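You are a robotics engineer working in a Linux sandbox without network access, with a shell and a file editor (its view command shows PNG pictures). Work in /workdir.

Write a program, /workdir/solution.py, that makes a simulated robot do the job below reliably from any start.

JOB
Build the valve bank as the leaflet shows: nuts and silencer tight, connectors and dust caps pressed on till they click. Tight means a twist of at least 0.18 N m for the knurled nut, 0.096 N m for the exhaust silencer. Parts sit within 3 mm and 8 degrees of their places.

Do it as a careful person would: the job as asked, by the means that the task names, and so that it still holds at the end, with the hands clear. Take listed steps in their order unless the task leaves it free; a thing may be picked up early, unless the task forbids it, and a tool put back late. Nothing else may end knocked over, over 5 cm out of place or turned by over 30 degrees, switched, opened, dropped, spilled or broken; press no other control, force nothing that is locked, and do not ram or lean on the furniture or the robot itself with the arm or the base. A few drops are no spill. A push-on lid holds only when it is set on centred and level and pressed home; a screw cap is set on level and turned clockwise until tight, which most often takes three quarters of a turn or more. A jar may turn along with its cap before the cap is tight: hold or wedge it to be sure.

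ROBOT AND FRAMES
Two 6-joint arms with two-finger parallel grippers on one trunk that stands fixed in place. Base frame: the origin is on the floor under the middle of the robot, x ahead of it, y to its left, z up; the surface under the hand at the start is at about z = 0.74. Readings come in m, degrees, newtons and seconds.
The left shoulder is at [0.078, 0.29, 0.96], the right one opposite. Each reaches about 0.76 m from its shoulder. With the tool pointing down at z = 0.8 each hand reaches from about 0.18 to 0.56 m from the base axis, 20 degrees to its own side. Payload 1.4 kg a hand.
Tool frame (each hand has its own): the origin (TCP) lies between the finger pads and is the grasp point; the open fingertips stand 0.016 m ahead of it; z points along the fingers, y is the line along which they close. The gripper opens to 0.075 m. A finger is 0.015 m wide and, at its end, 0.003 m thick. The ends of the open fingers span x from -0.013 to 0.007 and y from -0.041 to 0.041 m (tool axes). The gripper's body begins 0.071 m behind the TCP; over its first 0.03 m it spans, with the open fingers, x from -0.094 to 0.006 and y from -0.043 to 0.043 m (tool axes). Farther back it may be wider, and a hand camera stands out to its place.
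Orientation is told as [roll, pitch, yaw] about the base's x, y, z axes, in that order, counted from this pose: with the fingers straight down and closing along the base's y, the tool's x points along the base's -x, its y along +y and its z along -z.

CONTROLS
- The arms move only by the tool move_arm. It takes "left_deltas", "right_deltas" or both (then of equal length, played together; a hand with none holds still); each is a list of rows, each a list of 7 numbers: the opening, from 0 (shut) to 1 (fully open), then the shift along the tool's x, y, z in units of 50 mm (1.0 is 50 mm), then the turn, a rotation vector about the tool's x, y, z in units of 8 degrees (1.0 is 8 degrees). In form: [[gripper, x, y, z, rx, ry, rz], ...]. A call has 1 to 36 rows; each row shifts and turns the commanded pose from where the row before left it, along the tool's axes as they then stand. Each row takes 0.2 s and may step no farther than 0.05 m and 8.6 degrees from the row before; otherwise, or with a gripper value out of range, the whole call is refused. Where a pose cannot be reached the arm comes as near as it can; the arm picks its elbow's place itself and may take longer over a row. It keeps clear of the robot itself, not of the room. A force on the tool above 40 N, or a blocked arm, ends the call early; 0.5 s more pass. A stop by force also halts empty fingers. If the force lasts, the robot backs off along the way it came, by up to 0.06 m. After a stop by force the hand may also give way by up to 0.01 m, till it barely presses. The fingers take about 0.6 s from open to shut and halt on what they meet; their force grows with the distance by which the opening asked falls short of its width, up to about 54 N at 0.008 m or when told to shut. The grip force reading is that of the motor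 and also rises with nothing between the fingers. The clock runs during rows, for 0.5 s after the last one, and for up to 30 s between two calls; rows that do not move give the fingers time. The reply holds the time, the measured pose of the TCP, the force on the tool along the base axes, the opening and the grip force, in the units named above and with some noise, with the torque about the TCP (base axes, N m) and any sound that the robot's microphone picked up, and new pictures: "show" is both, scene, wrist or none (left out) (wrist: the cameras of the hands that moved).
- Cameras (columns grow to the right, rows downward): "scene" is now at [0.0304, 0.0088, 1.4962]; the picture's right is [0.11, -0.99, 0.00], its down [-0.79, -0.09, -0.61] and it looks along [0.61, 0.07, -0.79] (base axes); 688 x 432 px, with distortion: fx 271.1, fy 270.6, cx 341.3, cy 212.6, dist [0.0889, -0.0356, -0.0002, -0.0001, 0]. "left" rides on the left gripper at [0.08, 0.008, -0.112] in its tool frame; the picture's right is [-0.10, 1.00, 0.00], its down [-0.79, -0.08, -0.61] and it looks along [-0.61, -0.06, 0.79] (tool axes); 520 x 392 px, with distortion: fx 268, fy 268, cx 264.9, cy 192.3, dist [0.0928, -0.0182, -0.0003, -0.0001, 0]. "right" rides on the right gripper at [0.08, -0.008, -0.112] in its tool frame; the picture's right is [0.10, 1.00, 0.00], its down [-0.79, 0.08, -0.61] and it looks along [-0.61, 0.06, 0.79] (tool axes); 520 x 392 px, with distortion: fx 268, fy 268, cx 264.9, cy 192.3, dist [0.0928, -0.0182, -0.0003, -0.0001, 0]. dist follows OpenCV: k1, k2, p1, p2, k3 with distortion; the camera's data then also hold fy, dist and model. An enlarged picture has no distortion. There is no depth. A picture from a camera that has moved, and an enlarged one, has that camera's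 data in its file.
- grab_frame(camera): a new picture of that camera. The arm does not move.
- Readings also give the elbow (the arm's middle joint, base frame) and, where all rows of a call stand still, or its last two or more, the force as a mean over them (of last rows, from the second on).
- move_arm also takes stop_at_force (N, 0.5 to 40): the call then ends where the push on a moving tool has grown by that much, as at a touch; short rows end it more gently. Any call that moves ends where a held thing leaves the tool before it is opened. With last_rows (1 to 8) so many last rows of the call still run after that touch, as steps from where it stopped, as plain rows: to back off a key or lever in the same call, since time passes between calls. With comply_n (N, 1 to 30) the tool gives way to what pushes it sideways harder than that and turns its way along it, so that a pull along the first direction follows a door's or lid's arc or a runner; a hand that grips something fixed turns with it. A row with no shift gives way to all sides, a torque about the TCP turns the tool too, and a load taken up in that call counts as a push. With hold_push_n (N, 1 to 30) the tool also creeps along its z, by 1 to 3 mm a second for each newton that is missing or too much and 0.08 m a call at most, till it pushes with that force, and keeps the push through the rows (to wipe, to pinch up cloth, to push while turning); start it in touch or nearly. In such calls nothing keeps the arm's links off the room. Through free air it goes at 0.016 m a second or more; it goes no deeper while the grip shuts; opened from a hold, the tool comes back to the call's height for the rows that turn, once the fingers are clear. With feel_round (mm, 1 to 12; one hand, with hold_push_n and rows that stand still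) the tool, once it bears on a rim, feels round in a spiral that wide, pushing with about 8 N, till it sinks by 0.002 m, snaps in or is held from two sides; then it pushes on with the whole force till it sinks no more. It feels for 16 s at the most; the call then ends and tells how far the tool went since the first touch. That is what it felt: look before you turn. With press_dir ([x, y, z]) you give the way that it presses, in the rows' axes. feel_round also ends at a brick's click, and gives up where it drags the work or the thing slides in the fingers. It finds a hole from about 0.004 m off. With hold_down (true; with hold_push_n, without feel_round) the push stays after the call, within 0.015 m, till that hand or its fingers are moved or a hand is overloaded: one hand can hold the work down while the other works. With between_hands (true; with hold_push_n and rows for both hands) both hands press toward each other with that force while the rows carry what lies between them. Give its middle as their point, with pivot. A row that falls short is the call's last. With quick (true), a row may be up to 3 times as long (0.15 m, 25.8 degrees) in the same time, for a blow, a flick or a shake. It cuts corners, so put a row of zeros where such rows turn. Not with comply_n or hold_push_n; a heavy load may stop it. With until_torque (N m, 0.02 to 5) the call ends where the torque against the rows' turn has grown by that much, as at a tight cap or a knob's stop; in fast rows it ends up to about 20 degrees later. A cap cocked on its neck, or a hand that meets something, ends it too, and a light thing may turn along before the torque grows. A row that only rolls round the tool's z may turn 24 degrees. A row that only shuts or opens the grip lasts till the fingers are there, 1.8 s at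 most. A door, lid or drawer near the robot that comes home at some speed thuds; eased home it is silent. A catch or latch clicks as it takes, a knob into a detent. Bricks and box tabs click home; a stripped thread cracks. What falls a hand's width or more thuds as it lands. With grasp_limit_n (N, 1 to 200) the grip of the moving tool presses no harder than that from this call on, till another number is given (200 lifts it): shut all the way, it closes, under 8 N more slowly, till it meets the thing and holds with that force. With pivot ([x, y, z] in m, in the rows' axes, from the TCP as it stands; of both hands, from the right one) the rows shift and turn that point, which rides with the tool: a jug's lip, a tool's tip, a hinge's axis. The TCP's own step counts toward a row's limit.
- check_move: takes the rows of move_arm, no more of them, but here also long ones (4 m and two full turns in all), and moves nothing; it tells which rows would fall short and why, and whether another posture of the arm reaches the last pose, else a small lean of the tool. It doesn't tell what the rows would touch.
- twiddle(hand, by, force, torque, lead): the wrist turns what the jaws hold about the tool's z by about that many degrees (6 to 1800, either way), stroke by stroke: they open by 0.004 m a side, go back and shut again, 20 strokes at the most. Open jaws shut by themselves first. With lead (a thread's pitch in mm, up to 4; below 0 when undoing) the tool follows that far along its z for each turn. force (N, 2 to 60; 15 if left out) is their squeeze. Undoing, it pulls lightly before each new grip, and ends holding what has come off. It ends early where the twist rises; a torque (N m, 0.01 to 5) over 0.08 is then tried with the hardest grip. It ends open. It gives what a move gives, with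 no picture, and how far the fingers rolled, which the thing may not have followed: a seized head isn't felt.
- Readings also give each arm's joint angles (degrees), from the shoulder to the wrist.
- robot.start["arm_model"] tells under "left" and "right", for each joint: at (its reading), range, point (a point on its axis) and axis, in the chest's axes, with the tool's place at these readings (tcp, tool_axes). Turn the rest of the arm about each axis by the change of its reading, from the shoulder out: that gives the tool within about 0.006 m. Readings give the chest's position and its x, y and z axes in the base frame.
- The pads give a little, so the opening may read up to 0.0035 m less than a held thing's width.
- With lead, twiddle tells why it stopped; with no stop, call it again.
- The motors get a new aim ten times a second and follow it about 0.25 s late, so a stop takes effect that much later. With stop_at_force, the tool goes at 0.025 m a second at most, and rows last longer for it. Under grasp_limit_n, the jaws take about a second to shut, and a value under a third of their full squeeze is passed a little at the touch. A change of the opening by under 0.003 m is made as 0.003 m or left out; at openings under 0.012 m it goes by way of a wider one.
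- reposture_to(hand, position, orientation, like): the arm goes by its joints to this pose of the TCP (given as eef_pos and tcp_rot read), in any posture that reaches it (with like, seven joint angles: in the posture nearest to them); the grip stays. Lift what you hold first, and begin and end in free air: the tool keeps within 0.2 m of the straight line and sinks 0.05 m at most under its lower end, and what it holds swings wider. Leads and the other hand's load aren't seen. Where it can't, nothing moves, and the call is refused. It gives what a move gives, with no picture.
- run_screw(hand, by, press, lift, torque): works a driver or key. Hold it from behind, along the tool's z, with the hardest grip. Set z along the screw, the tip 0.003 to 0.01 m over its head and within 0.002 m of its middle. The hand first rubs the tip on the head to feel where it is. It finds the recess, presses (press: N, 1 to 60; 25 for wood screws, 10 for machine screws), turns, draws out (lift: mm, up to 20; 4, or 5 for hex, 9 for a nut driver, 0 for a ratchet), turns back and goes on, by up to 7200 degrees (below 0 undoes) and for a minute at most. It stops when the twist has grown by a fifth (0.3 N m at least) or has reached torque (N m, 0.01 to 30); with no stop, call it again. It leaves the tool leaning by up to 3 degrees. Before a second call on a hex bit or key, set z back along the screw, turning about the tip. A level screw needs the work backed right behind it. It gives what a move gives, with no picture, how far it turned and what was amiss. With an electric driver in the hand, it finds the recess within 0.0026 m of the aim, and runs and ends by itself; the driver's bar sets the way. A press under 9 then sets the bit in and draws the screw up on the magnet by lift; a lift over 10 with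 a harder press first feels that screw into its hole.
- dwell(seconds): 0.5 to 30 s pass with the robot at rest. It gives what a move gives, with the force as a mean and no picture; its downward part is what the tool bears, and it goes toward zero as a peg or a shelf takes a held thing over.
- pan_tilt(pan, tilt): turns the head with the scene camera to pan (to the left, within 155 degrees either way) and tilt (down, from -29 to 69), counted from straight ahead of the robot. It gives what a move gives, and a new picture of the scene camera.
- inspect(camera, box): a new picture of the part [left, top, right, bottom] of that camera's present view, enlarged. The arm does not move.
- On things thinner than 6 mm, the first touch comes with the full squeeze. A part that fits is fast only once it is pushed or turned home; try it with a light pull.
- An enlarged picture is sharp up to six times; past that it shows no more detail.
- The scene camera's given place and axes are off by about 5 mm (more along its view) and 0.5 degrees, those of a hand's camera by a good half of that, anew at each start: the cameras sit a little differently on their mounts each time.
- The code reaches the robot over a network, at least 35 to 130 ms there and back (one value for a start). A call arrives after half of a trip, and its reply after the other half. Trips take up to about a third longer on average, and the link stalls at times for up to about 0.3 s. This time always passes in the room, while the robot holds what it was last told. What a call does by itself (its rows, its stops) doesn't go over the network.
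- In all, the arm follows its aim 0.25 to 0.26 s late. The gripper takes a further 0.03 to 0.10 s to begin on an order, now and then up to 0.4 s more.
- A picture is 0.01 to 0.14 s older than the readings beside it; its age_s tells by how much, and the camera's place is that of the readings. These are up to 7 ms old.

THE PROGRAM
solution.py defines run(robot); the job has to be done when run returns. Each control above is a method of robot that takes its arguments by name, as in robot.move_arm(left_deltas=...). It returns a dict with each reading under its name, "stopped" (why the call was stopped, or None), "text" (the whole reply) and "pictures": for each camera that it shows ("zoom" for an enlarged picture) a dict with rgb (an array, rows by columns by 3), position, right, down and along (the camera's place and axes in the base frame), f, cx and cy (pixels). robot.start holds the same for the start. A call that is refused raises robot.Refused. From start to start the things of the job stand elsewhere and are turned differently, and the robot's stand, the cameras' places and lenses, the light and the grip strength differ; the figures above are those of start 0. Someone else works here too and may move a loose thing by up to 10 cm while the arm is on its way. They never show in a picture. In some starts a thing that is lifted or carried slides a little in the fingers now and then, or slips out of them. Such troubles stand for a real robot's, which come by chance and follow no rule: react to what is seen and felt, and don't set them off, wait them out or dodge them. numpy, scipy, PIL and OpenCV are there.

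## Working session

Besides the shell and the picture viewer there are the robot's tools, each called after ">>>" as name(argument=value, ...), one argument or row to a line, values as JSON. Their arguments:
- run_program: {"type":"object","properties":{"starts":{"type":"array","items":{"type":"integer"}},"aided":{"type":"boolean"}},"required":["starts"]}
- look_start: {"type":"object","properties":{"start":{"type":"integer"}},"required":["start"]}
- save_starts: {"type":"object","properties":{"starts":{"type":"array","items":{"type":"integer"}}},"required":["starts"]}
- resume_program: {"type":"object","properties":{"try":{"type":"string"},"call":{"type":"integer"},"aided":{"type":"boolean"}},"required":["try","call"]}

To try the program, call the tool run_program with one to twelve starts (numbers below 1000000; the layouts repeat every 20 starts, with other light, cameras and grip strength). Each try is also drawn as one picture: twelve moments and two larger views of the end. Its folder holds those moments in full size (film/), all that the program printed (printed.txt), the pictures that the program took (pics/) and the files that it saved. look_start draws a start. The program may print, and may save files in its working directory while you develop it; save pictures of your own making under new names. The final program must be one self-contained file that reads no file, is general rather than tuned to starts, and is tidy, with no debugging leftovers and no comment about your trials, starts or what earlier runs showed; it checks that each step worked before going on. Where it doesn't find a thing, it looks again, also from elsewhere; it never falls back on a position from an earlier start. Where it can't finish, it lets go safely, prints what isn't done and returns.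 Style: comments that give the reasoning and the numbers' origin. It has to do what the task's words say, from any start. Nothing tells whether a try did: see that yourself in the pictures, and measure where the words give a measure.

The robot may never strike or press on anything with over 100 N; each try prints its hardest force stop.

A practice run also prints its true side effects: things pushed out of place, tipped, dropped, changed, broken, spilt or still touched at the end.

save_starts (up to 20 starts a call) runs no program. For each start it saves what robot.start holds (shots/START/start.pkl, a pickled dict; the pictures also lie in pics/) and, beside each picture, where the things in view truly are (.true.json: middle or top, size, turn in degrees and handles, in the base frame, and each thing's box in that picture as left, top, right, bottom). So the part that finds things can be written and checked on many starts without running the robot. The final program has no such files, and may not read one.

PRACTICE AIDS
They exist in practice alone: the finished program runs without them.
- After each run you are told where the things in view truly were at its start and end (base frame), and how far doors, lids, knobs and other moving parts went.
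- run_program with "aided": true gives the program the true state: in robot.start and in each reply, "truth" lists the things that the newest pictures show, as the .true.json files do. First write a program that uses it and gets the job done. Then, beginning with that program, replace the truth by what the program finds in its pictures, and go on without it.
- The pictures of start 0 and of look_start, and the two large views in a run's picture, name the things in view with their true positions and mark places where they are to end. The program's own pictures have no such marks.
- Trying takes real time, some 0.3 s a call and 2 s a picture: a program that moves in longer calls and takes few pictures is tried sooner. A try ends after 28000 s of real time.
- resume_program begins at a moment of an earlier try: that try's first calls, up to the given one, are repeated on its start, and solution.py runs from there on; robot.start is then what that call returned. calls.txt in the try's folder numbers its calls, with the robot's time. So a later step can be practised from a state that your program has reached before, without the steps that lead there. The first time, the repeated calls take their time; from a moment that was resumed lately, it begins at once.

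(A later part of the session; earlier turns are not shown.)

>>> run_program(
  starts=[2],
  aided=true,
)

```text
start 2: the program ran to its end; ended at 2 s after 9 calls; force stops 0; side effects: none; picture: runs/003_start2/film.png
truly, at the start (base frame, m): steel spacer middle [0.442, 0.372, 0.752], turned -98.0 degrees; seal ring middle [0.502, 0.364, 0.752], turned -98.0 degrees; solenoid coil middle [0.593, 0.351, 0.77], turned -98.0 degrees; steel spacer middle [0.432, 0.301, 0.752], turned -98.0 degrees; seal ring middle [0.492, 0.292, 0.752], turned -98.0 degrees; solenoid coil middle [0.583, 0.28, 0.77], turned -98.0 degrees; steel spacer middle [0.422, 0.23, 0.752], turned -98.0 degrees; seal ring middle [0.482, 0.221, 0.752], turned -98.0 degrees; solenoid coil middle [0.573, 0.208, 0.77], turned -98.0 degrees; knurled nut middle [0.52, -0.246, 0.754], turned -77.0 degrees; valve connector middle [0.585, -0.231, 0.763], turned -77.0 degrees; dust cap middle [0.462, -0.26, 0.755], turned -77.0 degrees; knurled nut middle [0.537, -0.316, 0.754], turned -77.0 degrees; valve connector middle [0.602, -0.301, 0.763], turned -77.0 degrees; dust cap middle [0.479, -0.33, 0.755], turned -77.0 degrees; knurled nut middle [0.553, -0.386, 0.754], turned -77.0 degrees
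truly, at the end (base frame, m): steel spacer middle [0.442, 0.372, 0.752], turned -98.0 degrees; seal ring middle [0.502, 0.364, 0.752], turned -98.0 degrees; solenoid coil middle [0.593, 0.351, 0.77], turned -98.0 degrees; steel spacer middle [0.432, 0.301, 0.752], turned -98.0 degrees; seal ring middle [0.492, 0.292, 0.752], turned -98.0 degrees; solenoid coil middle [0.583, 0.28, 0.77], turned -98.0 degrees; steel spacer middle [0.422, 0.23, 0.752], turned -98.0 degrees; seal ring middle [0.482, 0.221, 0.752], turned -98.0 degrees; solenoid coil middle [0.573, 0.208, 0.77], turned -98.0 degrees; knurled nut middle [0.52, -0.246, 0.754], turned -77.0 degrees; valve connector middle [0.585, -0.231, 0.763], turned -77.0 degrees; dust cap middle [0.462, -0.26, 0.755], turned -77.0 degrees; knurled nut middle [0.537, -0.316, 0.754], turned -77.0 degrees; valve connector middle [0.602, -0.301, 0.763], turned -77.0 degrees; dust cap middle [0.479, -0.33, 0.755], turned -77.0 degrees; knurled nut middle [0.553, -0.386, 0.754], turned -77.0 degrees
 0.009], 'yaw': -98.0, 'tilt': 0, 'foot_top_z': [0.748, 0.757]}
{'name': 'seal ring', 'centre': [0.492, 0.292, 0.752], 'size': [0.025, 0.025, 0.008], 'yaw': -98.0, 'tilt': 0, 'foot_top_z': [0.748, 0.756]}
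{'name': 'solenoid coil', 'centre': [0.583, 0.28, 0.77], 'size': [0.036, 0.07, 0.044], 'yaw': -98.0, 'tilt': 0, 'foot_top_z': [0.748, 0.792]}
{'name': 'steel spacer', 'centre': [0.422, 0.23, 0.752], 'size': [0.028, 0.028, 0.009], 'yaw': -98.0, 'tilt': 0, 'foot_top_z': [0.748, 0.757]}
{'name': 'seal ring', 'centre': [0.482, 0.221, 0.752], 'size': [0.025, 0.025, 0.008], 'yaw': -98.0, 'tilt': 0, 'foot_top_z': [0.748, 0.756]}
{'name': 'solenoid coil', 'centre': [0.573, 0.208, 0.77], 'size': [0.036, 0.07, 0.044], 'yaw': -98.0, 'tilt': 0, 'foot_top_z': [0.748, 0.792]}
{'name': 'knurled nut', 'centre': [0.52, -0.246, 0.754], 'size': [0.026, 0.026, 0.013], 'yaw': -77.0, 'tilt': 0, 'foot_top_z': [0.748, 0.761]}
{'name': 'valve connector', 'centre': [0.585, -0.231, 0.763], 'size': [0.028, 0.041, 0.03], 'yaw': -77.0, 'tilt': 0, 'foot_top_z': [0.748, 0.778]}
{'name': 'dust cap', 'centre': [0.462, -0.26, 0.755], 'size': [0.018, 0.018, 0.014], 'yaw': -77.0, 'tilt': 0, 'foot_top_z': [0.748, 0.762]}
{'name': 'knurled nut', 'centre': [0.537, -0.316, 0.754], 'size': [0.026, 0.026, 0.013], 'yaw': -77.0, 'tilt': 0, 'foot_top_z': [0.748, 0.761]}
{'name': 'valve connector', 'centre': [0.602, -0.301, 0.763], 'size': [0.028, 0.041, 0.03], 'yaw': -77.0, 'tilt': 0, 'foot_top_z': [0.748, 0.778]}
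{'name': 'dust cap', 'centre': [0.479, -0.33, 0.755], 'size': [0.018, 0.018, 0.014], 'yaw': -77.0, 'tilt': 0, 'foot_top_z': [0.748, 0.762]}
{'name': 'knurled nut', 'centre': [0.553, -0.386, 0.754], 'size': [0.026, 0.026, 0.013], 'yaw': -77.0, 'tilt': 0, 'foot_top_z': [0.748, 0.761]}
clock: 2.0
left_eef_pos: [0.255, 0.4743, 1.0033]
left_tcp_rot: [0.9, -0.1, 0.3]
left_contact_force: [-0.4, 0.0, -0.1]
left_ft_torque: [0.03, -0.01, -0.02]
left_grip_width: 0.075
left_grip_force: 0.0
left_joint angles: [-35.8, 4.8, 0.0, 94.3, 80.3, 90.6, -35.4]
left_elbow: [0.0941, 0.3251, 1.223]
right_eef_pos: [0.2703, -0.4532, 1.0029]
right_tcp_rot: [-0.7, 0.2, -0.1]
right_contact_force: [0.6, 0.0, -0.3]
right_ft_torque: [0.02, 0.0, -0.03]
right_grip_width: 0.075
right_grip_force: 0.1
right_joint angles: [-30.7, 5.4, 0.0, 93.8, 80.6, 90.7, -30.7]
right_elbow: [0.0981, -0.323, 1.2232]
chest position: [-0.0001, 0.0, 0.96]
chest axes: [[1.0, 0.0, 0.0], [0.0, 1.0, 0.0], [0.0, 0.0, 1.0]]
head pan, tilt: [0.0, 35.1]
```

View /workdir/tmp/sc1.png

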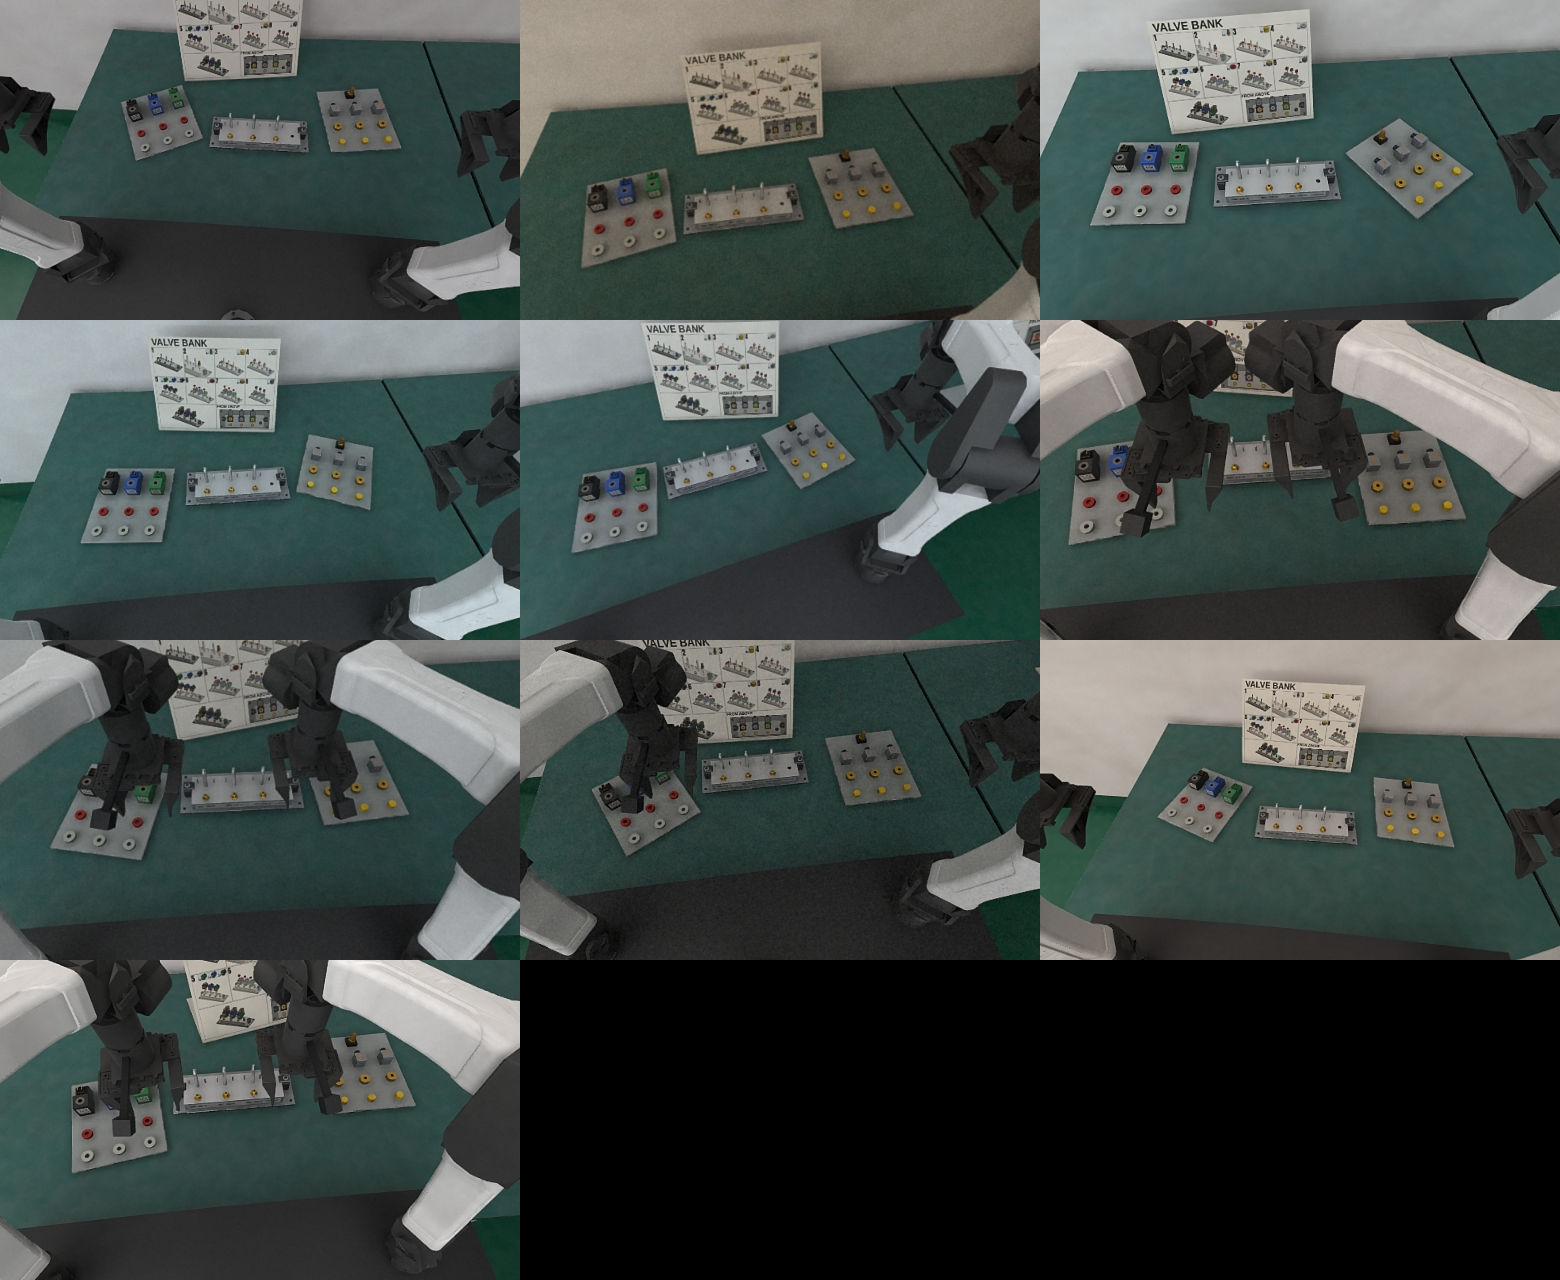

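```bash
cd /workdir; cat > mont.py <<'E'
import sys,cv2,numpy as np
def mont(files,cols,out,scale=1.0,label=True):
    ims=[cv2.imread(f) if isinstance(f,str) else f for f in files]
    ims=[cv2.resize(im,None,fx=scale,fy=scale,interpolation=cv2.INTER_AREA if scale<1 else cv2.INTER_CUBIC) if scale!=1 else im for im in ims]
    h=max(i.shape[0] for i in ims);w=max(i.shape[1] for i in ims)
    rows=(len(ims)+cols-1)//cols
    o=np.zeros((rows*(h+3),cols*(w+3),3),np.uint8)
    for k,im in enumerate(ims):
        y=(k//cols)*(h+3);x=(k%cols)*(w+3)
        o[y:y+im.shape[0],x:x+im.shape[1]]=im
        if label and isinstance(files[k],str): cv2.putText(o,files[k].split('/')[-1][:-4],(x+3,y+14),0,0.5,(0,255,255),1)
    cv2.imwrite(out,o)
if __name__=="__main__":
    mont(sys.argv[3:],int(sys.argv[1]),'tmp/a.png',float(sys.argv[2]))
E
python3 mont.py 2 1 runs/003_start2/pics/00[235678]_zoom.png
```

```text
(no output)
```

View /workdir/tmp/a.png

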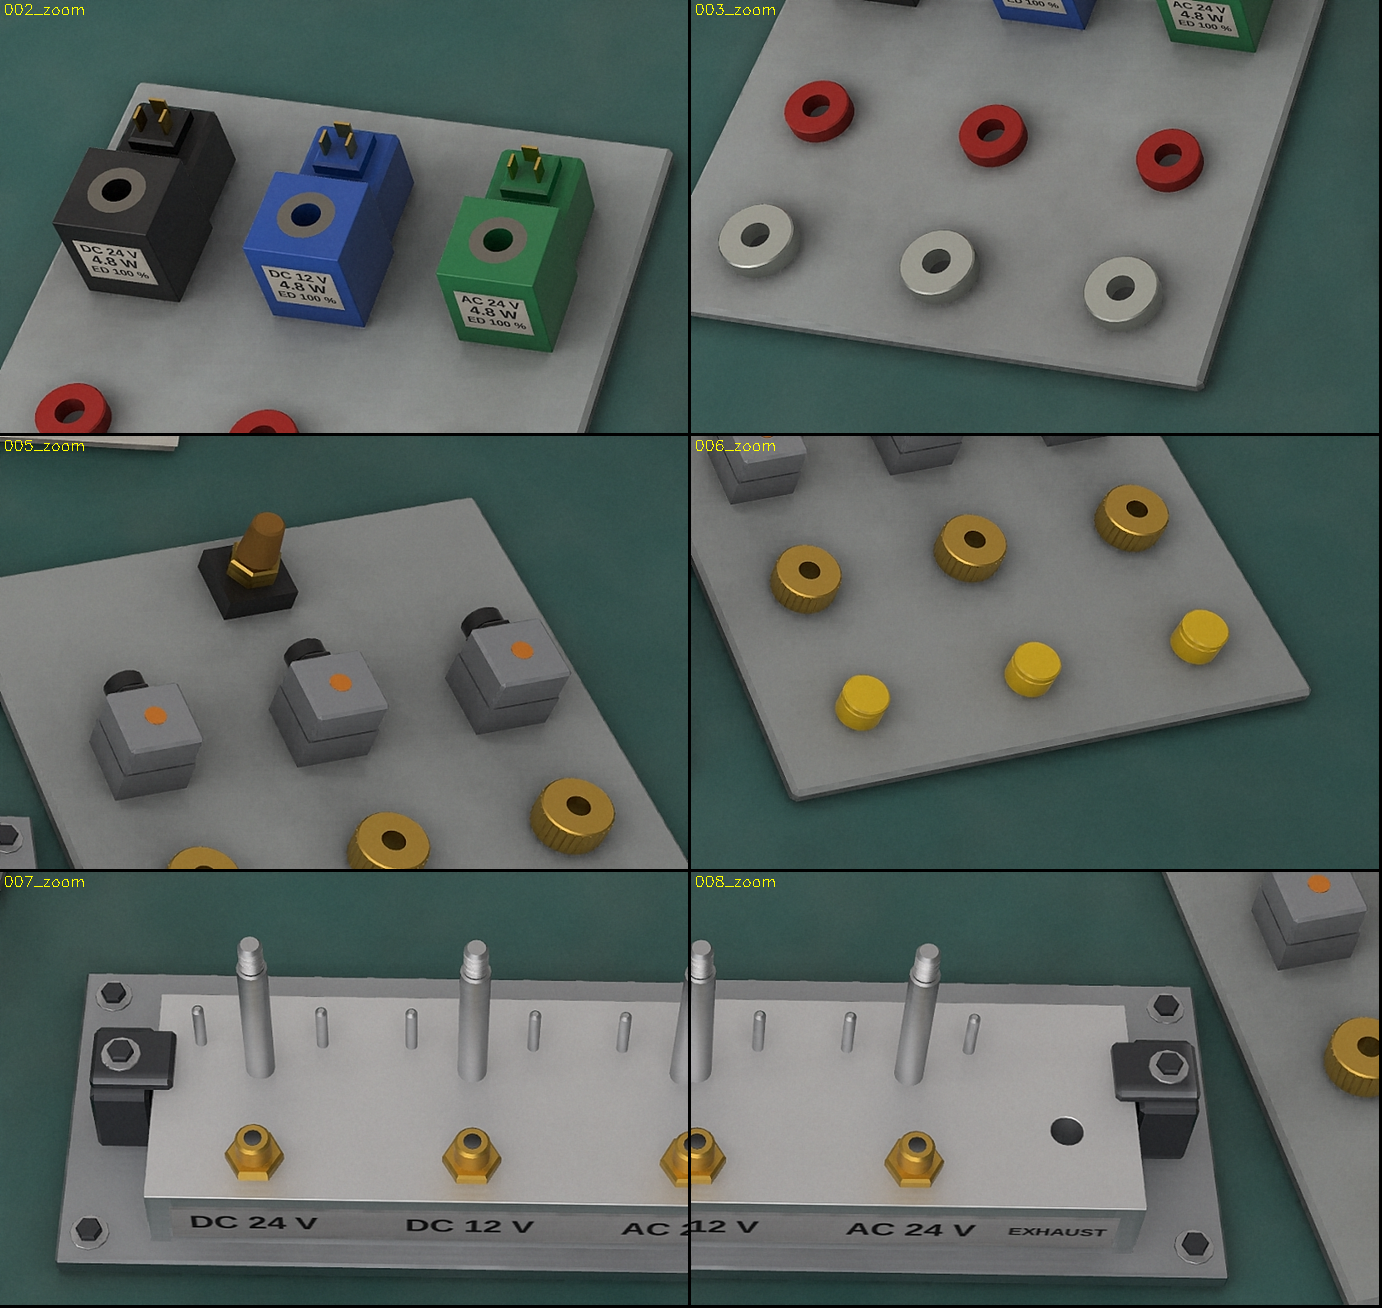

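```bash
cd /workdir
cat > lib0.py <<'E'
import numpy as np, pickle
from scipy.spatial.transform import Rotation as Rot
R0=np.diag([-1.,1,-1])
def rpy2R(rpy): return Rot.from_euler('xyz',rpy,degrees=True).as_matrix()@R0
def R2rpy(R): return Rot.from_matrix(R@R0).as_euler('xyz',degrees=True)
class Arm:
    def __init__(s,robot,side,r):
        s.robot=robot;s.side=side;s.upd(r);s.cp=s.p.copy();s.cR=s.R.copy();s.g=1.0
    def upd(s,r):
        s.r=r;s.p=np.array(r[s.side+'_eef_pos']);s.R=rpy2R(r[s.side+'_tcp_rot']);s.q=np.array(r[s.side+'_joint angles']);s.F=np.array(r[s.side+'_contact_force'])
    def rows(s,wps):
        rows=[]
        for p,R in wps:
            d=s.cR.T@(p-s.cp)/0.05; w=Rot.from_matrix(s.cR.T@R).as_rotvec(degrees=True)/8
            rows.append([s.g]+list(map(float,d))+list(map(float,w))); s.cp=np.array(p);s.cR=R
        return rows
    def line(s,p,R=None,step=0.03,n=None):
        R=s.cR if R is None else R
        w=Rot.from_matrix(s.cR.T@R).as_rotvec()
        if n is None: n=int(max(1,np.ceil(np.linalg.norm(p-s.cp)/step),np.ceil(np.degrees(np.linalg.norm(w))/7)))
        return [(s.cp+(p-s.cp)*k/n,s.cR@Rot.from_rotvec(w*k/n).as_matrix()) for k in range(1,n+1)]
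    def play(s,wps,**kw):
        r=s.robot.move_arm(**{s.side+'_deltas':s.rows(wps)},**kw);s.upd(r);return r
    def go(s,p,R=None,**kw): return s.play(s.line(np.array(p,float),R),**kw)
    def err(s): return np.round((s.p-s.cp)*1000,1),np.round(Rot.from_matrix(s.R@s.cR.T).as_rotvec(degrees=True),2)
E
cat > solution.py <<'E'
import sys,os,time
sys.path.insert(0,'/workdir')
from lib0 import *
def run(robot):
    print(os.getcwd())
    a=Arm(robot,'left',robot.start)
    t=time.time()
    r=a.go([0.47,0.05,0.90],R0); print(r['text']); print(a.err())
    for k in range(3):
        r=robot.dwell(seconds=1.0); a.upd(r); print('dwell',a.err(),a.F)
    for ax in range(3):
        for sg,n in ((1,10),(-1,14),(1,4)):
            for k in range(n):
                d=np.zeros(3);d[ax]=sg*0.001
                a.go(a.cp+d); print(ax,np.round(a.cp*1000,1),np.round(a.p*1000,1),a.err()[1],a.q,a.F)
    print(time.time()-t)
E
```

```text
(no output)
```

>>> run_program(
  starts=[2],
)

```text
start 2: the program ran to its end; ended at 76 s after 88 calls; force stops 0; side effects: none; picture: runs/004_start2/film.png
truly, at the start (base frame, m): steel spacer middle [0.442, 0.372, 0.752], turned -98.0 degrees; seal ring middle [0.502, 0.364, 0.752], turned -98.0 degrees; solenoid coil middle [0.593, 0.351, 0.77], turned -98.0 degrees; steel spacer middle [0.432, 0.301, 0.752], turned -98.0 degrees; seal ring middle [0.492, 0.292, 0.752], turned -98.0 degrees; solenoid coil middle [0.583, 0.28, 0.77], turned -98.0 degrees; steel spacer middle [0.422, 0.23, 0.752], turned -98.0 degrees; seal ring middle [0.482, 0.221, 0.752], turned -98.0 degrees; solenoid coil middle [0.573, 0.208, 0.77], turned -98.0 degrees; knurled nut middle [0.52, -0.246, 0.754], turned -77.0 degrees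; valve connector middle [0.585, -0.231, 0.763], turned -77.0 degrees; dust cap middle [0.462, -0.26, 0.755], turned -77.0 degrees; knurled nut middle [0.537, -0.316, 0.754], turned -77.0 degrees; valve connector middle [0.602, -0.301, 0.763], turned -77.0 degrees; dust cap middle [0.479, -0.33, 0.755], turned -77.0 degrees; knurled nut middle [0.553, -0.386, 0.754], turned -77.0 degrees
truly, at the end (base frame, m): steel spacer middle [0.442, 0.372, 0.752], turned -98.0 degrees; seal ring middle [0.502, 0.364, 0.752], turned -98.0 degrees; solenoid coil middle [0.593, 0.351, 0.77], turned -98.0 degrees; steel spacer middle [0.432, 0.301, 0.752], turned -98.0 degrees; solenoid coil middle [0.583, 0.28, 0.77], turned -98.0 degrees; steel spacer middle [0.422, 0.23, 0.752], turned -98.0 degrees; seal ring middle [0.482, 0.221, 0.752], turned -98.0 degrees; solenoid coil middle [0.573, 0.208, 0.77], turned -98.0 degrees; knurled nut middle [0.52, -0.246, 0.754], turned -77.0 degrees; valve connector middle [0.585, -0.231, 0.763], turned -77.0 degrees; dust cap middle [0.462, -0.26, 0.755], turned -77.0 degrees; knurled nut middle [0.537, -0.316, 0.754], turned -77.0 degrees; valve connector middle [0.602, -0.301, 0.763], turned -77.0 degrees; dust cap middle [0.479, -0.33, 0.755], turned -77.0 degrees; knurled nut middle [0.553, -0.386, 0.754], turned -77.0 degrees; valve connector middle [0.618, -0.371, 0.763], turned -77.0 degrees
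0.2  0.1] [27.2 56.9  0.  36.6 86.1 89.9 27.3] [-7.9  3.3 -3. ]
2 [470.  50. 907.] [452.5  74.9 909.8] [-0.3 -0.3  0.1] [27.2 56.9  0.  36.3 86.3 89.9 27.3] [ 6.2 -2.9  1.5]
2 [470.  50. 908.] [453.   74.8 912.7] [-0.4 -0.5  0.1] [27.2 57.1  0.  35.1 87.1 89.9 27.3] [ 9.7 -4.7  1.1]
2 [470.  50. 909.] [453.   75.6 912.3] [-0.3 -0.3  0.2] [27.1 57.4  0.  34.8 87.5 89.9 27.3] [-9.6  5.1 -3.3]
2 [470.  50. 910.] [452.8  75.1 912.6] [-0.3 -0.3  0.1] [27.2 57.4  0.  34.8 87.4 89.9 27.3] [-1.2  0.  -0.5]
2 [470.  50. 909.] [452.8  75.1 912.6] [-0.3 -0.3  0.1] [27.2 57.4  0.  34.8 87.4 89.9 27.3] [-1.3 -0.7  0. ]
2 [470.  50. 908.] [452.9  75.4 912.2] [-0.3 -0.3  0.1] [27.2 57.2  0.  35.1 87.2 89.9 27.3] [-2.7  0.7 -0.3]
2 [470.  50. 907.] [452.5  76.1 910.9] [-0.3 -0.2  0.2] [27.1 57.   0.  35.8 86.9 89.9 27.3] [-8.   4.  -1.7]
2 [470.  50. 906.] [452.3  75.5 910. ] [-0.3 -0.3  0.1] [27.2 56.9  0.  36.2 86.5 89.9 27.3] [ 2.  -0.7  0.7]
2 [470.  50. 905.] [452.4  75.6 909.5] [-0.3 -0.3  0.1] [27.2 56.9  0.  36.4 86.4 89.9 27.3] [ 1.9 -1.5  0.9]
2 [470.  50. 904.] [452.6  75.4 908.4] [-0.3 -0.3  0.1] [27.2 56.8  0.  36.9 85.9 89.9 27.3] [ 1.9 -1.6  1.9]
2 [470.  50. 903.] [452.7  75.4 908.2] [-0.3 -0.3  0.1] [27.2 56.8  0.  37.  85.9 89.9 27.3] [ 1.2 -0.8  0.5]
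2 [470.  50. 902.] [452.8  75.3 907.1] [-0.3 -0.3  0.1] [27.2 56.7  0.  37.4 85.5 89.9 27.3] [ 0.8 -0.2  0.4]
2 [470.  50. 901.] [451.9  75.5 904.3] [-0.2 -0.2  0.1] [27.2 56.4  0.  38.5 84.8 89.9 27.3] [ 1.8 -1.1  1.1]
2 [470.  50. 900.] [451.9  75.7 903.8] [-0.2 -0.2  0.1] [27.2 56.4  0.  38.8 84.6 89.9 27.3] [ 1.7 -1.8  0.1]
2 [470.  50. 899.] [451.9  75.8 903.3] [-0.2 -0.2  0.1] [27.2 56.3  0.  38.9 84.5 89.9 27.3] [ 1.4 -0.4  0.4]
2 [470.  50. 898.] [452.   75.6 901.8] [-0.2 -0.2  0.1] [27.2 56.2  0.  39.4 84.1 89.9 27.3] [ 2.  -1.2  2. ]
2 [470.  50. 897.] [451.9  75.7 901.3] [-0.2 -0.1  0.2] [27.2 56.2  0.  39.6 84.  89.9 27.3] [2.  0.1 0.6]
2 [470.  50. 896.] [451.8  75.9 899.7] [-0.2 -0.1  0.2] [27.2 56.1  0.  40.2 83.5 89.9 27.3] [ 1.9 -1.1  0.6]
2 [470.  50. 897.] [451.8  75.9 899.7] [-0.2 -0.1  0.2] [27.2 56.1  0.  40.3 83.5 89.9 27.3] [ 2.6 -0.6 -0.3]
2 [470.  50. 898.] [451.6  75.5 899.8] [-0.2 -0.1  0.1] [27.2 56.2  0.  40.  83.7 89.9 27.3] [-0.8  0.  -1. ]
2 [470.  50. 899.] [452.5  75.3 901.6] [-0.3 -0.2  0.1] [27.2 56.3  0.  39.3 84.1 89.9 27.3] [-0.8  0.2 -0.3]
2 [470.  50. 900.] [452.7  75.3 902.5] [-0.3 -0.2  0.1] [27.2 56.4  0.  38.9 84.3 89.9 27.3] [-2.3  0.5 -0.5]
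41.280415058135986
```

```bash
cd /workdir; cat runs/004*/printed.txt | cut -c1-170
```

```text
/workdir/runs/004_start2
clock: 4.0
left_eef_pos: [0.4552, 0.0771, 0.9074]
left_tcp_rot: [-0.1, 0.5, -0.1]
left_contact_force: [7.3, -2.6, 2.9]
left_ft_torque: [0.0, 0.11, -0.03]
left_grip_width: 0.075
left_grip_force: 0.0
left_joint angles: [26.8, 59.6, 0.0, 31.8, 88.9, 89.7, 26.7]
left_elbow: [0.2811, 0.188, 1.0929]
left hand out of reach, approached as far as the arm can: row 17 (row 17: joint 4 at its end (1 is at the shoulder); short by 0.029 m and 0.0 degrees)
right_eef_pos: [0.2702, -0.4533, 1.0029]
right_tcp_rot: [-0.7, 0.2, -0.1]
right_contact_force: [0.6, -0.5, -0.3]
right_ft_torque: [0.0, -0.01, 0.03]
right_grip_width: 0.075
right_grip_force: 0.0
right_joint angles: [-30.7, 5.4, 0.0, 93.8, 80.6, 90.7, -30.7]
right_elbow: [0.0981, -0.323, 1.2232]
left joints allow a turn about the tool's z of: [10.0, -90.0]
chest position: [-0.0001, 0.0, 0.96]
chest axes: [[1.0, 0.0, 0.0], [0.0, 1.0, 0.0], [0.0, 0.0, 1.0]]
head pan, tilt: [1.3, 56.3]
(array([-14.8,  27.1,   7.4]), array([-0.1,  0.5, -0.1]))
dwell (array([-14. ,  26.4,   5.9]), array([-0.2,  0.4, -0.1])) [ 5.7 -2.1  2.5]
dwell (array([-14. ,  26.4,   5.9]), array([-0.2,  0.4, -0.1])) [ 5.7 -2.3  1.6]
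dwell (array([-14.1,  26.4,   5.8]), array([-0.2,  0.4, -0.1])) [ 6.3 -2.6  1.8]
0 [471.  50. 900.] [456.3  76.3 905.9] [-0.2  0.4 -0.1] [26.8 60.   0.  31.4 88.9 89.7 26.7] [ 3.4 -1.3  1.4]
0 [472.  50. 900.] [456.7  76.3 905.9] [-0.2  0.4 -0.1] [26.8 60.1  0.  31.3 88.9 89.7 26.7] [ 2.1 -0.7  1.3]
0 [473.  50. 900.] [456.7  76.3 905.9] [-0.2  0.4 -0.1] [26.8 60.1  0.  31.3 88.9 89.7 26.7] [ 3.2 -0.8  0.7]
0 [474.  50. 900.] [458.4  77.1 906.3] [-0.3  0.2  0. ] [26.6 60.5  0.  30.3 89.2 89.7 26.7] [ 8.  -4.5  1.6]
0 [475.  50. 900.] [459.2  76.  904.7] [-0.5 -0.1 -0. ] [26.7 60.1  0.  31.5 88.1 89.6 26.7] [ 7.5 -4.8  0.6]
0 [476.  50. 900.] [460.2  76.1 904.9] [-0.4 -0.1 -0. ] [26.6 60.6  0.  30.4 88.7 89.6 26.7] [-9.2  4.5 -1.7]
0 [477.  50. 900.] [460.2  75.5 905.2] [-0.5 -0.2 -0. ] [26.7 60.6  0.  30.3 88.7 89.6 26.7] [-0.4  0.2 -0.5]
0 [478.  50. 900.] [460.4  75.8 905.2] [-0.5 -0.2 -0. ] [26.7 60.6  0.  30.3 88.6 89.7 26.7] [-0.1  0.1  0.2]
0 [479.  50. 900.] [461.5  74.4 905.6] [-0.8  -0.8  -0.01] [26.7 60.   0.  31.3 87.6 89.6 26.7] [ 9.9 -5.4  2.1]
0 [480.  50. 900.] [460.   76.  902.5] [-0.5 -0.3  0.1] [26.6 59.8  0.  32.4 87.3 89.6 26.7] [-4.1  1.3 -1.3]
0 [479.  50. 900.] [460.1  76.  902.5] [-0.5 -0.3  0.1] [26.6 59.8  0.  32.4 87.3 89.6 26.7] [-4.2  2.  -1.2]
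0 [478.  50. 900.] [459.7  75.8 902.6] [-0.6 -0.3 -0. ] [26.7 59.5  0.  33.  86.9 89.6 26.7] [ 0.5  0.1 -1.1]
0 [477.  50. 900.] [459.5  75.7 902.6] [-0.6 -0.3 -0. ] [26.7 59.5  0.  33.  87.  89.6 26.7] [-1.4  0.4 -2.3]
0 [476.  50. 900.] [458.8  75.6 903.7] [-0.3 -0.3 -0.1] [26.8 59.4  0.  32.9 87.2 89.9 26.7] [-10.2   4.9  -2.7]
0 [475.  50. 900.] [459.5  76.1 904.2] [-0.4 -0.4 -0. ] [26.8 59.4  0.  32.8 87.2 89.8 26.7] [-0.4  0.1 -0.2]
0 [474.  50. 900.] [457.8  77.3 901.6] [-0.3 -0.1  0.1] [26.7 58.7  0.  34.8 86.3 89.8 26.7] [-10.8   5.3  -2.9]
0 [473.  50. 900.] [456.6  76.7 901.7] [-0.3 -0.1 -0. ] [26.8 58.3  0.  35.6 85.9 89.8 26.8] [ 2.4 -0.9 -0.2]
0 [472.  50. 900.] [455.4  77.1 901.9] [-0.2 -0.1 -0.1] [26.8 57.7  0.  36.8 85.4 89.8 26.8] [ 8.  -3.9  1.7]
0 [471.  50. 900.] [454.4  76.9 901.9] [-0.2  0.   0. ] [26.9 57.4  0.  37.2 85.3 89.8 26.9] [ 3.5 -1.6  0.6]
0 [470.  50. 900.] [453.3  77.  901.6] [-0.2  0.   0. ] [27.  56.9  0.  38.2 84.8 89.8 27. ] [ 3.4 -1.2 -0.2]
0 [469.  50. 900.] [452.4  77.8 902.6] [-0.2 -0.1  0.1] [26.9 56.2  0.  39.2 84.4 89.8 27. ] [11.4 -5.   2.9]
0 [468.  50. 900.] [451.8  76.8 902.4] [-0.2  0.   0. ] [27.1 56.3  0.  39.3 84.4 89.8 27.1] [ 3.1 -0.6  1. ]
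0 [467.  50. 900.] [450.4  77.7 902.2] [-0.2  0.   0. ] [27.1 55.5  0.  40.7 83.7 89.8 27.1] [ 3.2 -0.7  0.6]
0 [466.  50. 900.] [449.5  77.5 902.6] [-0.2  0.   0. ] [27.1 55.2  0.  41.3 83.4 89.8 27.1] [11.2 -5.3  1.7]
0 [467.  50. 900.] [449.6  77.7 902.1] [-0.1  0.1  0. ] [27.1 55.3  0.  41.2 83.5 89.8 27.1] [ 0.1  0.4 -0.3]
0 [468.  50. 900.] [450.8  76.7 903. ] [-0.3 -0.1 -0. ] [27.1 55.6  0.  40.4 83.8 89.8 27.1] [-10.7   6.1  -3.2]
0 [469.  50. 900.] [451.8  76.8 903.6] [-0.4 -0.3 -0. ] [27.1 55.6  0.  40.1 83.9 89.8 27.1] [-3.8  2.1 -1.4]
0 [470.  50. 900.] [453.   76.5 905.6] [-0.4 -0.5  0.1] [27.  56.1  0.  38.8 84.5 89.8 27.1] [-7.4  3.5 -2.2]
1 [470.  51. 900.] [453.3  77.4 905.4] [-0.4 -0.5  0.2] [26.9 56.1  0.  38.9 84.5 89.8 27.1] [-12.5   5.4  -3.7]
1 [470.  52. 900.] [452.9  77.4 904.7] [-0.4 -0.5  0.2] [26.9 55.8  0.  39.5 84.1 89.8 27.1] [ 3.  -2.2  1. ]
1 [470.  53. 900.] [452.9  77.8 904.6] [-0.4 -0.4  0.2] [26.9 55.8  0.  39.6 84.1 89.8 27.1] [ 1.7 -1.8  0.6]
1 [470.  54. 900.] [452.2  79.  903.1] [-0.2 -0.1  0.2] [26.8 55.7  0.  40.2 83.9 89.8 27. ] [ 3.8 -2.5  1.1]
1 [470.  55. 900.] [452.2  79.  903. ] [-0.2 -0.1  0.2] [26.8 55.7  0.  40.2 83.9 89.8 27. ] [ 3.2 -2.   0.6]
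1 [470.  56. 900.] [452.5  80.3 902.3] [-0.2 -0.   0.2] [26.6 55.7  0.  40.4 83.8 89.8 26.8] [ 2.8 -1.   0.5]
1 [470.  57. 900.] [451.5  81.  902.4] [-0.2 -0.   0.2] [26.6 55.2  0.  41.2 83.5 89.8 26.8] [ 7.8 -5.4  1.7]
1 [470.  58. 900.] [451.8  81.7 902.2] [-0.2 -0.   0.2] [26.5 55.1  0.  41.5 83.3 89.8 26.7] [10.9 -6.   1.7]
1 [470.  59. 900.] [452.   83.5 901.6] [-0.1  0.1  0.2] [26.3 55.   0.  41.8 83.2 89.8 26.5] [ 2.9 -1.1 -0.6]
1 [470.  60. 900.] [452.   83.5 901.6] [-0.1  0.1  0.2] [26.3 55.   0.  41.8 83.2 89.9 26.5] [ 2.6 -0.8  0.6]
1 [470.  59. 900.] [452.   83.6 901.6] [-0.1  0.1  0.2] [26.3 55.   0.  41.8 83.2 89.9 26.5] [ 3.1 -1.1  0.8]
1 [470.  58. 900.] [452.   83.6 901.6] [-0.1  0.1  0.2] [26.3 55.   0.  41.8 83.2 89.9 26.5] [ 2.7 -2.4  0.6]
1 [470.  57. 900.] [452.2  82.7 902.6] [-0.2 -0.   0.1] [26.4 55.1  0.  41.3 83.4 89.9 26.6] [ 0.8 -0.3 -0.5]
1 [470.  56. 900.] [452.1  82.5 902.4] [-0.2 -0.   0.1] [26.4 55.2  0.  41.2 83.5 89.8 26.6] [-6.1  3.5 -2.7]
1 [470.  55. 900.] [452.6  81.4 903.2] [-0.2 -0.1 -0. ] [26.5 55.2  0.  41.  83.5 89.8 26.6] [-2.6  2.  -0.1]
1 [470.  54. 900.] [453.   80.3 904.8] [-0.4 -0.4 -0. ] [26.6 55.4  0.  40.3 83.8 89.8 26.6] [-3.5  2.9 -1.2]
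1 [470.  53. 900.] [453.1  80.2 904.9] [-0.4 -0.4 -0. ] [26.6 55.4  0.  40.3 83.8 89.8 26.6] [-2.9  2.2 -1.7]
1 [470.  52. 900.] [453.4  79.1 904.9] [-0.4 -0.5 -0. ] [26.8 55.7  0.  39.7 84.  89.8 26.7] [-9.3  6.2 -2.6]
1 [470.  51. 900.] [453.8  78.7 905.7] [-0.4 -0.5  0.1] [26.8 56.   0.  38.9 84.5 89.8 26.9] [-11.4   6.   -4. ]
1 [470.  50. 900.] [453.8  76.9 905.4] [-0.5 -0.5 -0. ] [26.9 56.2  0.  38.5 84.5 89.8 26.9] [-2.2  1.8 -1.5]
1 [470.  49. 900.] [453.8  75.7 905. ] [-0.4 -0.5 -0. ] [27.1 56.4  0.  38.2 84.7 89.8 27. ] [-8.1  4.5 -2.4]
1 [470.  48. 900.] [453.9  75.2 906.1] [-0.4 -0.5 -0. ] [27.1 56.8  0.  37.4 85.2 89.8 27.1] [-11.2   6.7  -3. ]
1 [470.  47. 900.] [453.6  74.7 906.2] [-0.5 -0.6 -0. ] [27.2 56.6  0.  37.7 85.  89.8 27.2] [-1.   0.2 -0.3]
1 [470.  46. 900.] [453.1  73.2 905.8] [-0.5 -0.5 -0. ] [27.4 56.7  0.  37.5 85.1 89.8 27.4] [-2.  1.  0.]
1 [470.  47. 900.] [453.1  73.3 905.8] [-0.5 -0.5 -0. ] [27.4 56.7  0.  37.6 85.1 89.8 27.3] [-1.4  1.9 -0.3]
1 [470.  48. 900.] [453.2  73.7 905.8] [-0.5 -0.6 -0. ] [27.3 56.6  0.  37.8 84.9 89.8 27.3] [0.6 0.3 1. ]
1 [470.  49. 900.] [453.   74.1 905.8] [-0.5 -0.5 -0. ] [27.3 56.6  0.  37.8 84.9 89.8 27.3] [ 0.7 -0.4  1. ]
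1 [470.  50. 900.] [452.7  74.9 904.5] [-0.4 -0.4  0.1] [27.2 56.4  0.  38.4 84.7 89.8 27.3] [ 1.4  0.  -0.1]
2 [470.  50. 901.] [452.9  75.  904.6] [-0.3 -0.3  0.1] [27.2 56.6  0.  38.1 84.9 89.8 27.3] [-0.7  0.9 -1.3]
2 [470.  50. 902.] [453.1  74.8 905.3] [-0.3 -0.3  0.1] [27.2 56.7  0.  37.7 85.2 89.8 27.3] [-2.2  0.6 -0.7]
2 [470.  50. 903.] [452.9  74.7 905.3] [-0.4 -0.4  0.1] [27.2 56.6  0.  37.8 85.1 89.8 27.3] [ 0.1  0.4 -0.3]
2 [470.  50. 904.] [452.4  75.5 905.7] [-0.3 -0.2  0.1] [27.2 56.7  0.  37.6 85.4 89.8 27.3] [-4.3  2.4 -2.2]
2 [470.  50. 905.] [452.6  75.  907.5] [-0.3 -0.3  0.1] [27.2 56.9  0.  36.8 85.9 89.9 27.3] [-1.5  1.  -0.8]
2 [470.  50. 906.] [452.3  75.2 908. ] [-0.3 -0.2  0.1] [27.2 56.9  0.  36.6 86.1 89.9 27.3] [-7.9  3.3 -3. ]
2 [470.  50. 907.] [452.5  74.9 909.8] [-0.3 -0.3  0.1] [27.2 56.9  0.  36.3 86.3 89.9 27.3] [ 6.2 -2.9  1.5]
2 [470.  50. 908.] [453.   74.8 912.7] [-0.4 -0.5  0.1] [27.2 57.1  0.  35.1 87.1 89.9 27.3] [ 9.7 -4.7  1.1]
2 [470.  50. 909.] [453.   75.6 912.3] [-0.3 -0.3  0.2] [27.1 57.4  0.  34.8 87.5 89.9 27.3] [-9.6  5.1 -3.3]
2 [470.  50. 910.] [452.8  75.1 912.6] [-0.3 -0.3  0.1] [27.2 57.4  0.  34.8 87.4 89.9 27.3] [-1.2  0.  -0.5]
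2 [470.  50. 909.] [452.8  75.1 912.6] [-0.3 -0.3  0.1] [27.2 57.4  0.  34.8 87.4 89.9 27.3] [-1.3 -0.7  0. ]
2 [470.  50. 908.] [452.9  75.4 912.2] [-0.3 -0.3  0.1] [27.2 57.2  0.  35.1 87.2 89.9 27.3] [-2.7  0.7 -0.3]
2 [470.  50. 907.] [452.5  76.1 910.9] [-0.3 -0.2  0.2] [27.1 57.   0.  35.8 86.9 89.9 27.3] [-8.   4.  -1.7]
2 [470.  50. 906.] [452.3  75.5 910. ] [-0.3 -0.3  0.1] [27.2 56.9  0.  36.2 86.5 89.9 27.3] [ 2.  -0.7  0.7]
2 [470.  50. 905.] [452.4  75.6 909.5] [-0.3 -0.3  0.1] [27.2 56.9  0.  36.4 86.4 89.9 27.3] [ 1.9 -1.5  0.9]
2 [470.  50. 904.] [452.6  75.4 908.4] [-0.3 -0.3  0.1] [27.2 56.8  0.  36.9 85.9 89.9 27.3] [ 1.9 -1.6  1.9]
2 [470.  50. 903.] [452.7  75.4 908.2] [-0.3 -0.3  0.1] [27.2 56.8  0.  37.  85.9 89.9 27.3] [ 1.2 -0.8  0.5]
2 [470.  50. 902.] [452.8  75.3 907.1] [-0.3 -0.3  0.1] [27.2 56.7  0.  37.4 85.5 89.9 27.3] [ 0.8 -0.2  0.4]
2 [470.  50. 901.] [451.9  75.5 904.3] [-0.2 -0.2  0.1] [27.2 56.4  0.  38.5 84.8 89.9 27.3] [ 1.8 -1.1  1.1]
2 [470.  50. 900.] [451.9  75.7 903.8] [-0.2 -0.2  0.1] [27.2 56.4  0.  38.8 84.6 89.9 27.3] [ 1.7 -1.8  0.1]
2 [470.  50. 899.] [451.9  75.8 903.3] [-0.2 -0.2  0.1] [27.2 56.3  0.  38.9 84.5 89.9 27.3] [ 1.4 -0.4  0.4]
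2 [470.  50. 898.] [452.   75.6 901.8] [-0.2 -0.2  0.1] [27.2 56.2  0.  39.4 84.1 89.9 27.3] [ 2.  -1.2  2. ]
2 [470.  50. 897.] [451.9  75.7 901.3] [-0.2 -0.1  0.2] [27.2 56.2  0.  39.6 84.  89.9 27.3] [2.  0.1 0.6]
2 [470.  50. 896.] [451.8  75.9 899.7] [-0.2 -0.1  0.2] [27.2 56.1  0.  40.2 83.5 89.9 27.3] [ 1.9 -1.1  0.6]
2 [470.  50. 897.] [451.8  75.9 899.7] [-0.2 -0.1  0.2] [27.2 56.1  0.  40.3 83.5 89.9 27.3] [ 2.6 -0.6 -0.3]
2 [470.  50. 898.] [451.6  75.5 899.8] [-0.2 -0.1  0.1] [27.2 56.2  0.  40.  83.7 89.9 27.3] [-0.8  0.  -1. ]
2 [470.  50. 899.] [452.5  75.3 901.6] [-0.3 -0.2  0.1] [27.2 56.3  0.  39.3 84.1 89.9 27.3] [-0.8  0.2 -0.3]
2 [470.  50. 900.] [452.7  75.3 902.5] [-0.3 -0.2  0.1] [27.2 56.4  0.  38.9 84.3 89.9 27.3] [-2.3  0.5 -0.5]
41.280415058135986
```

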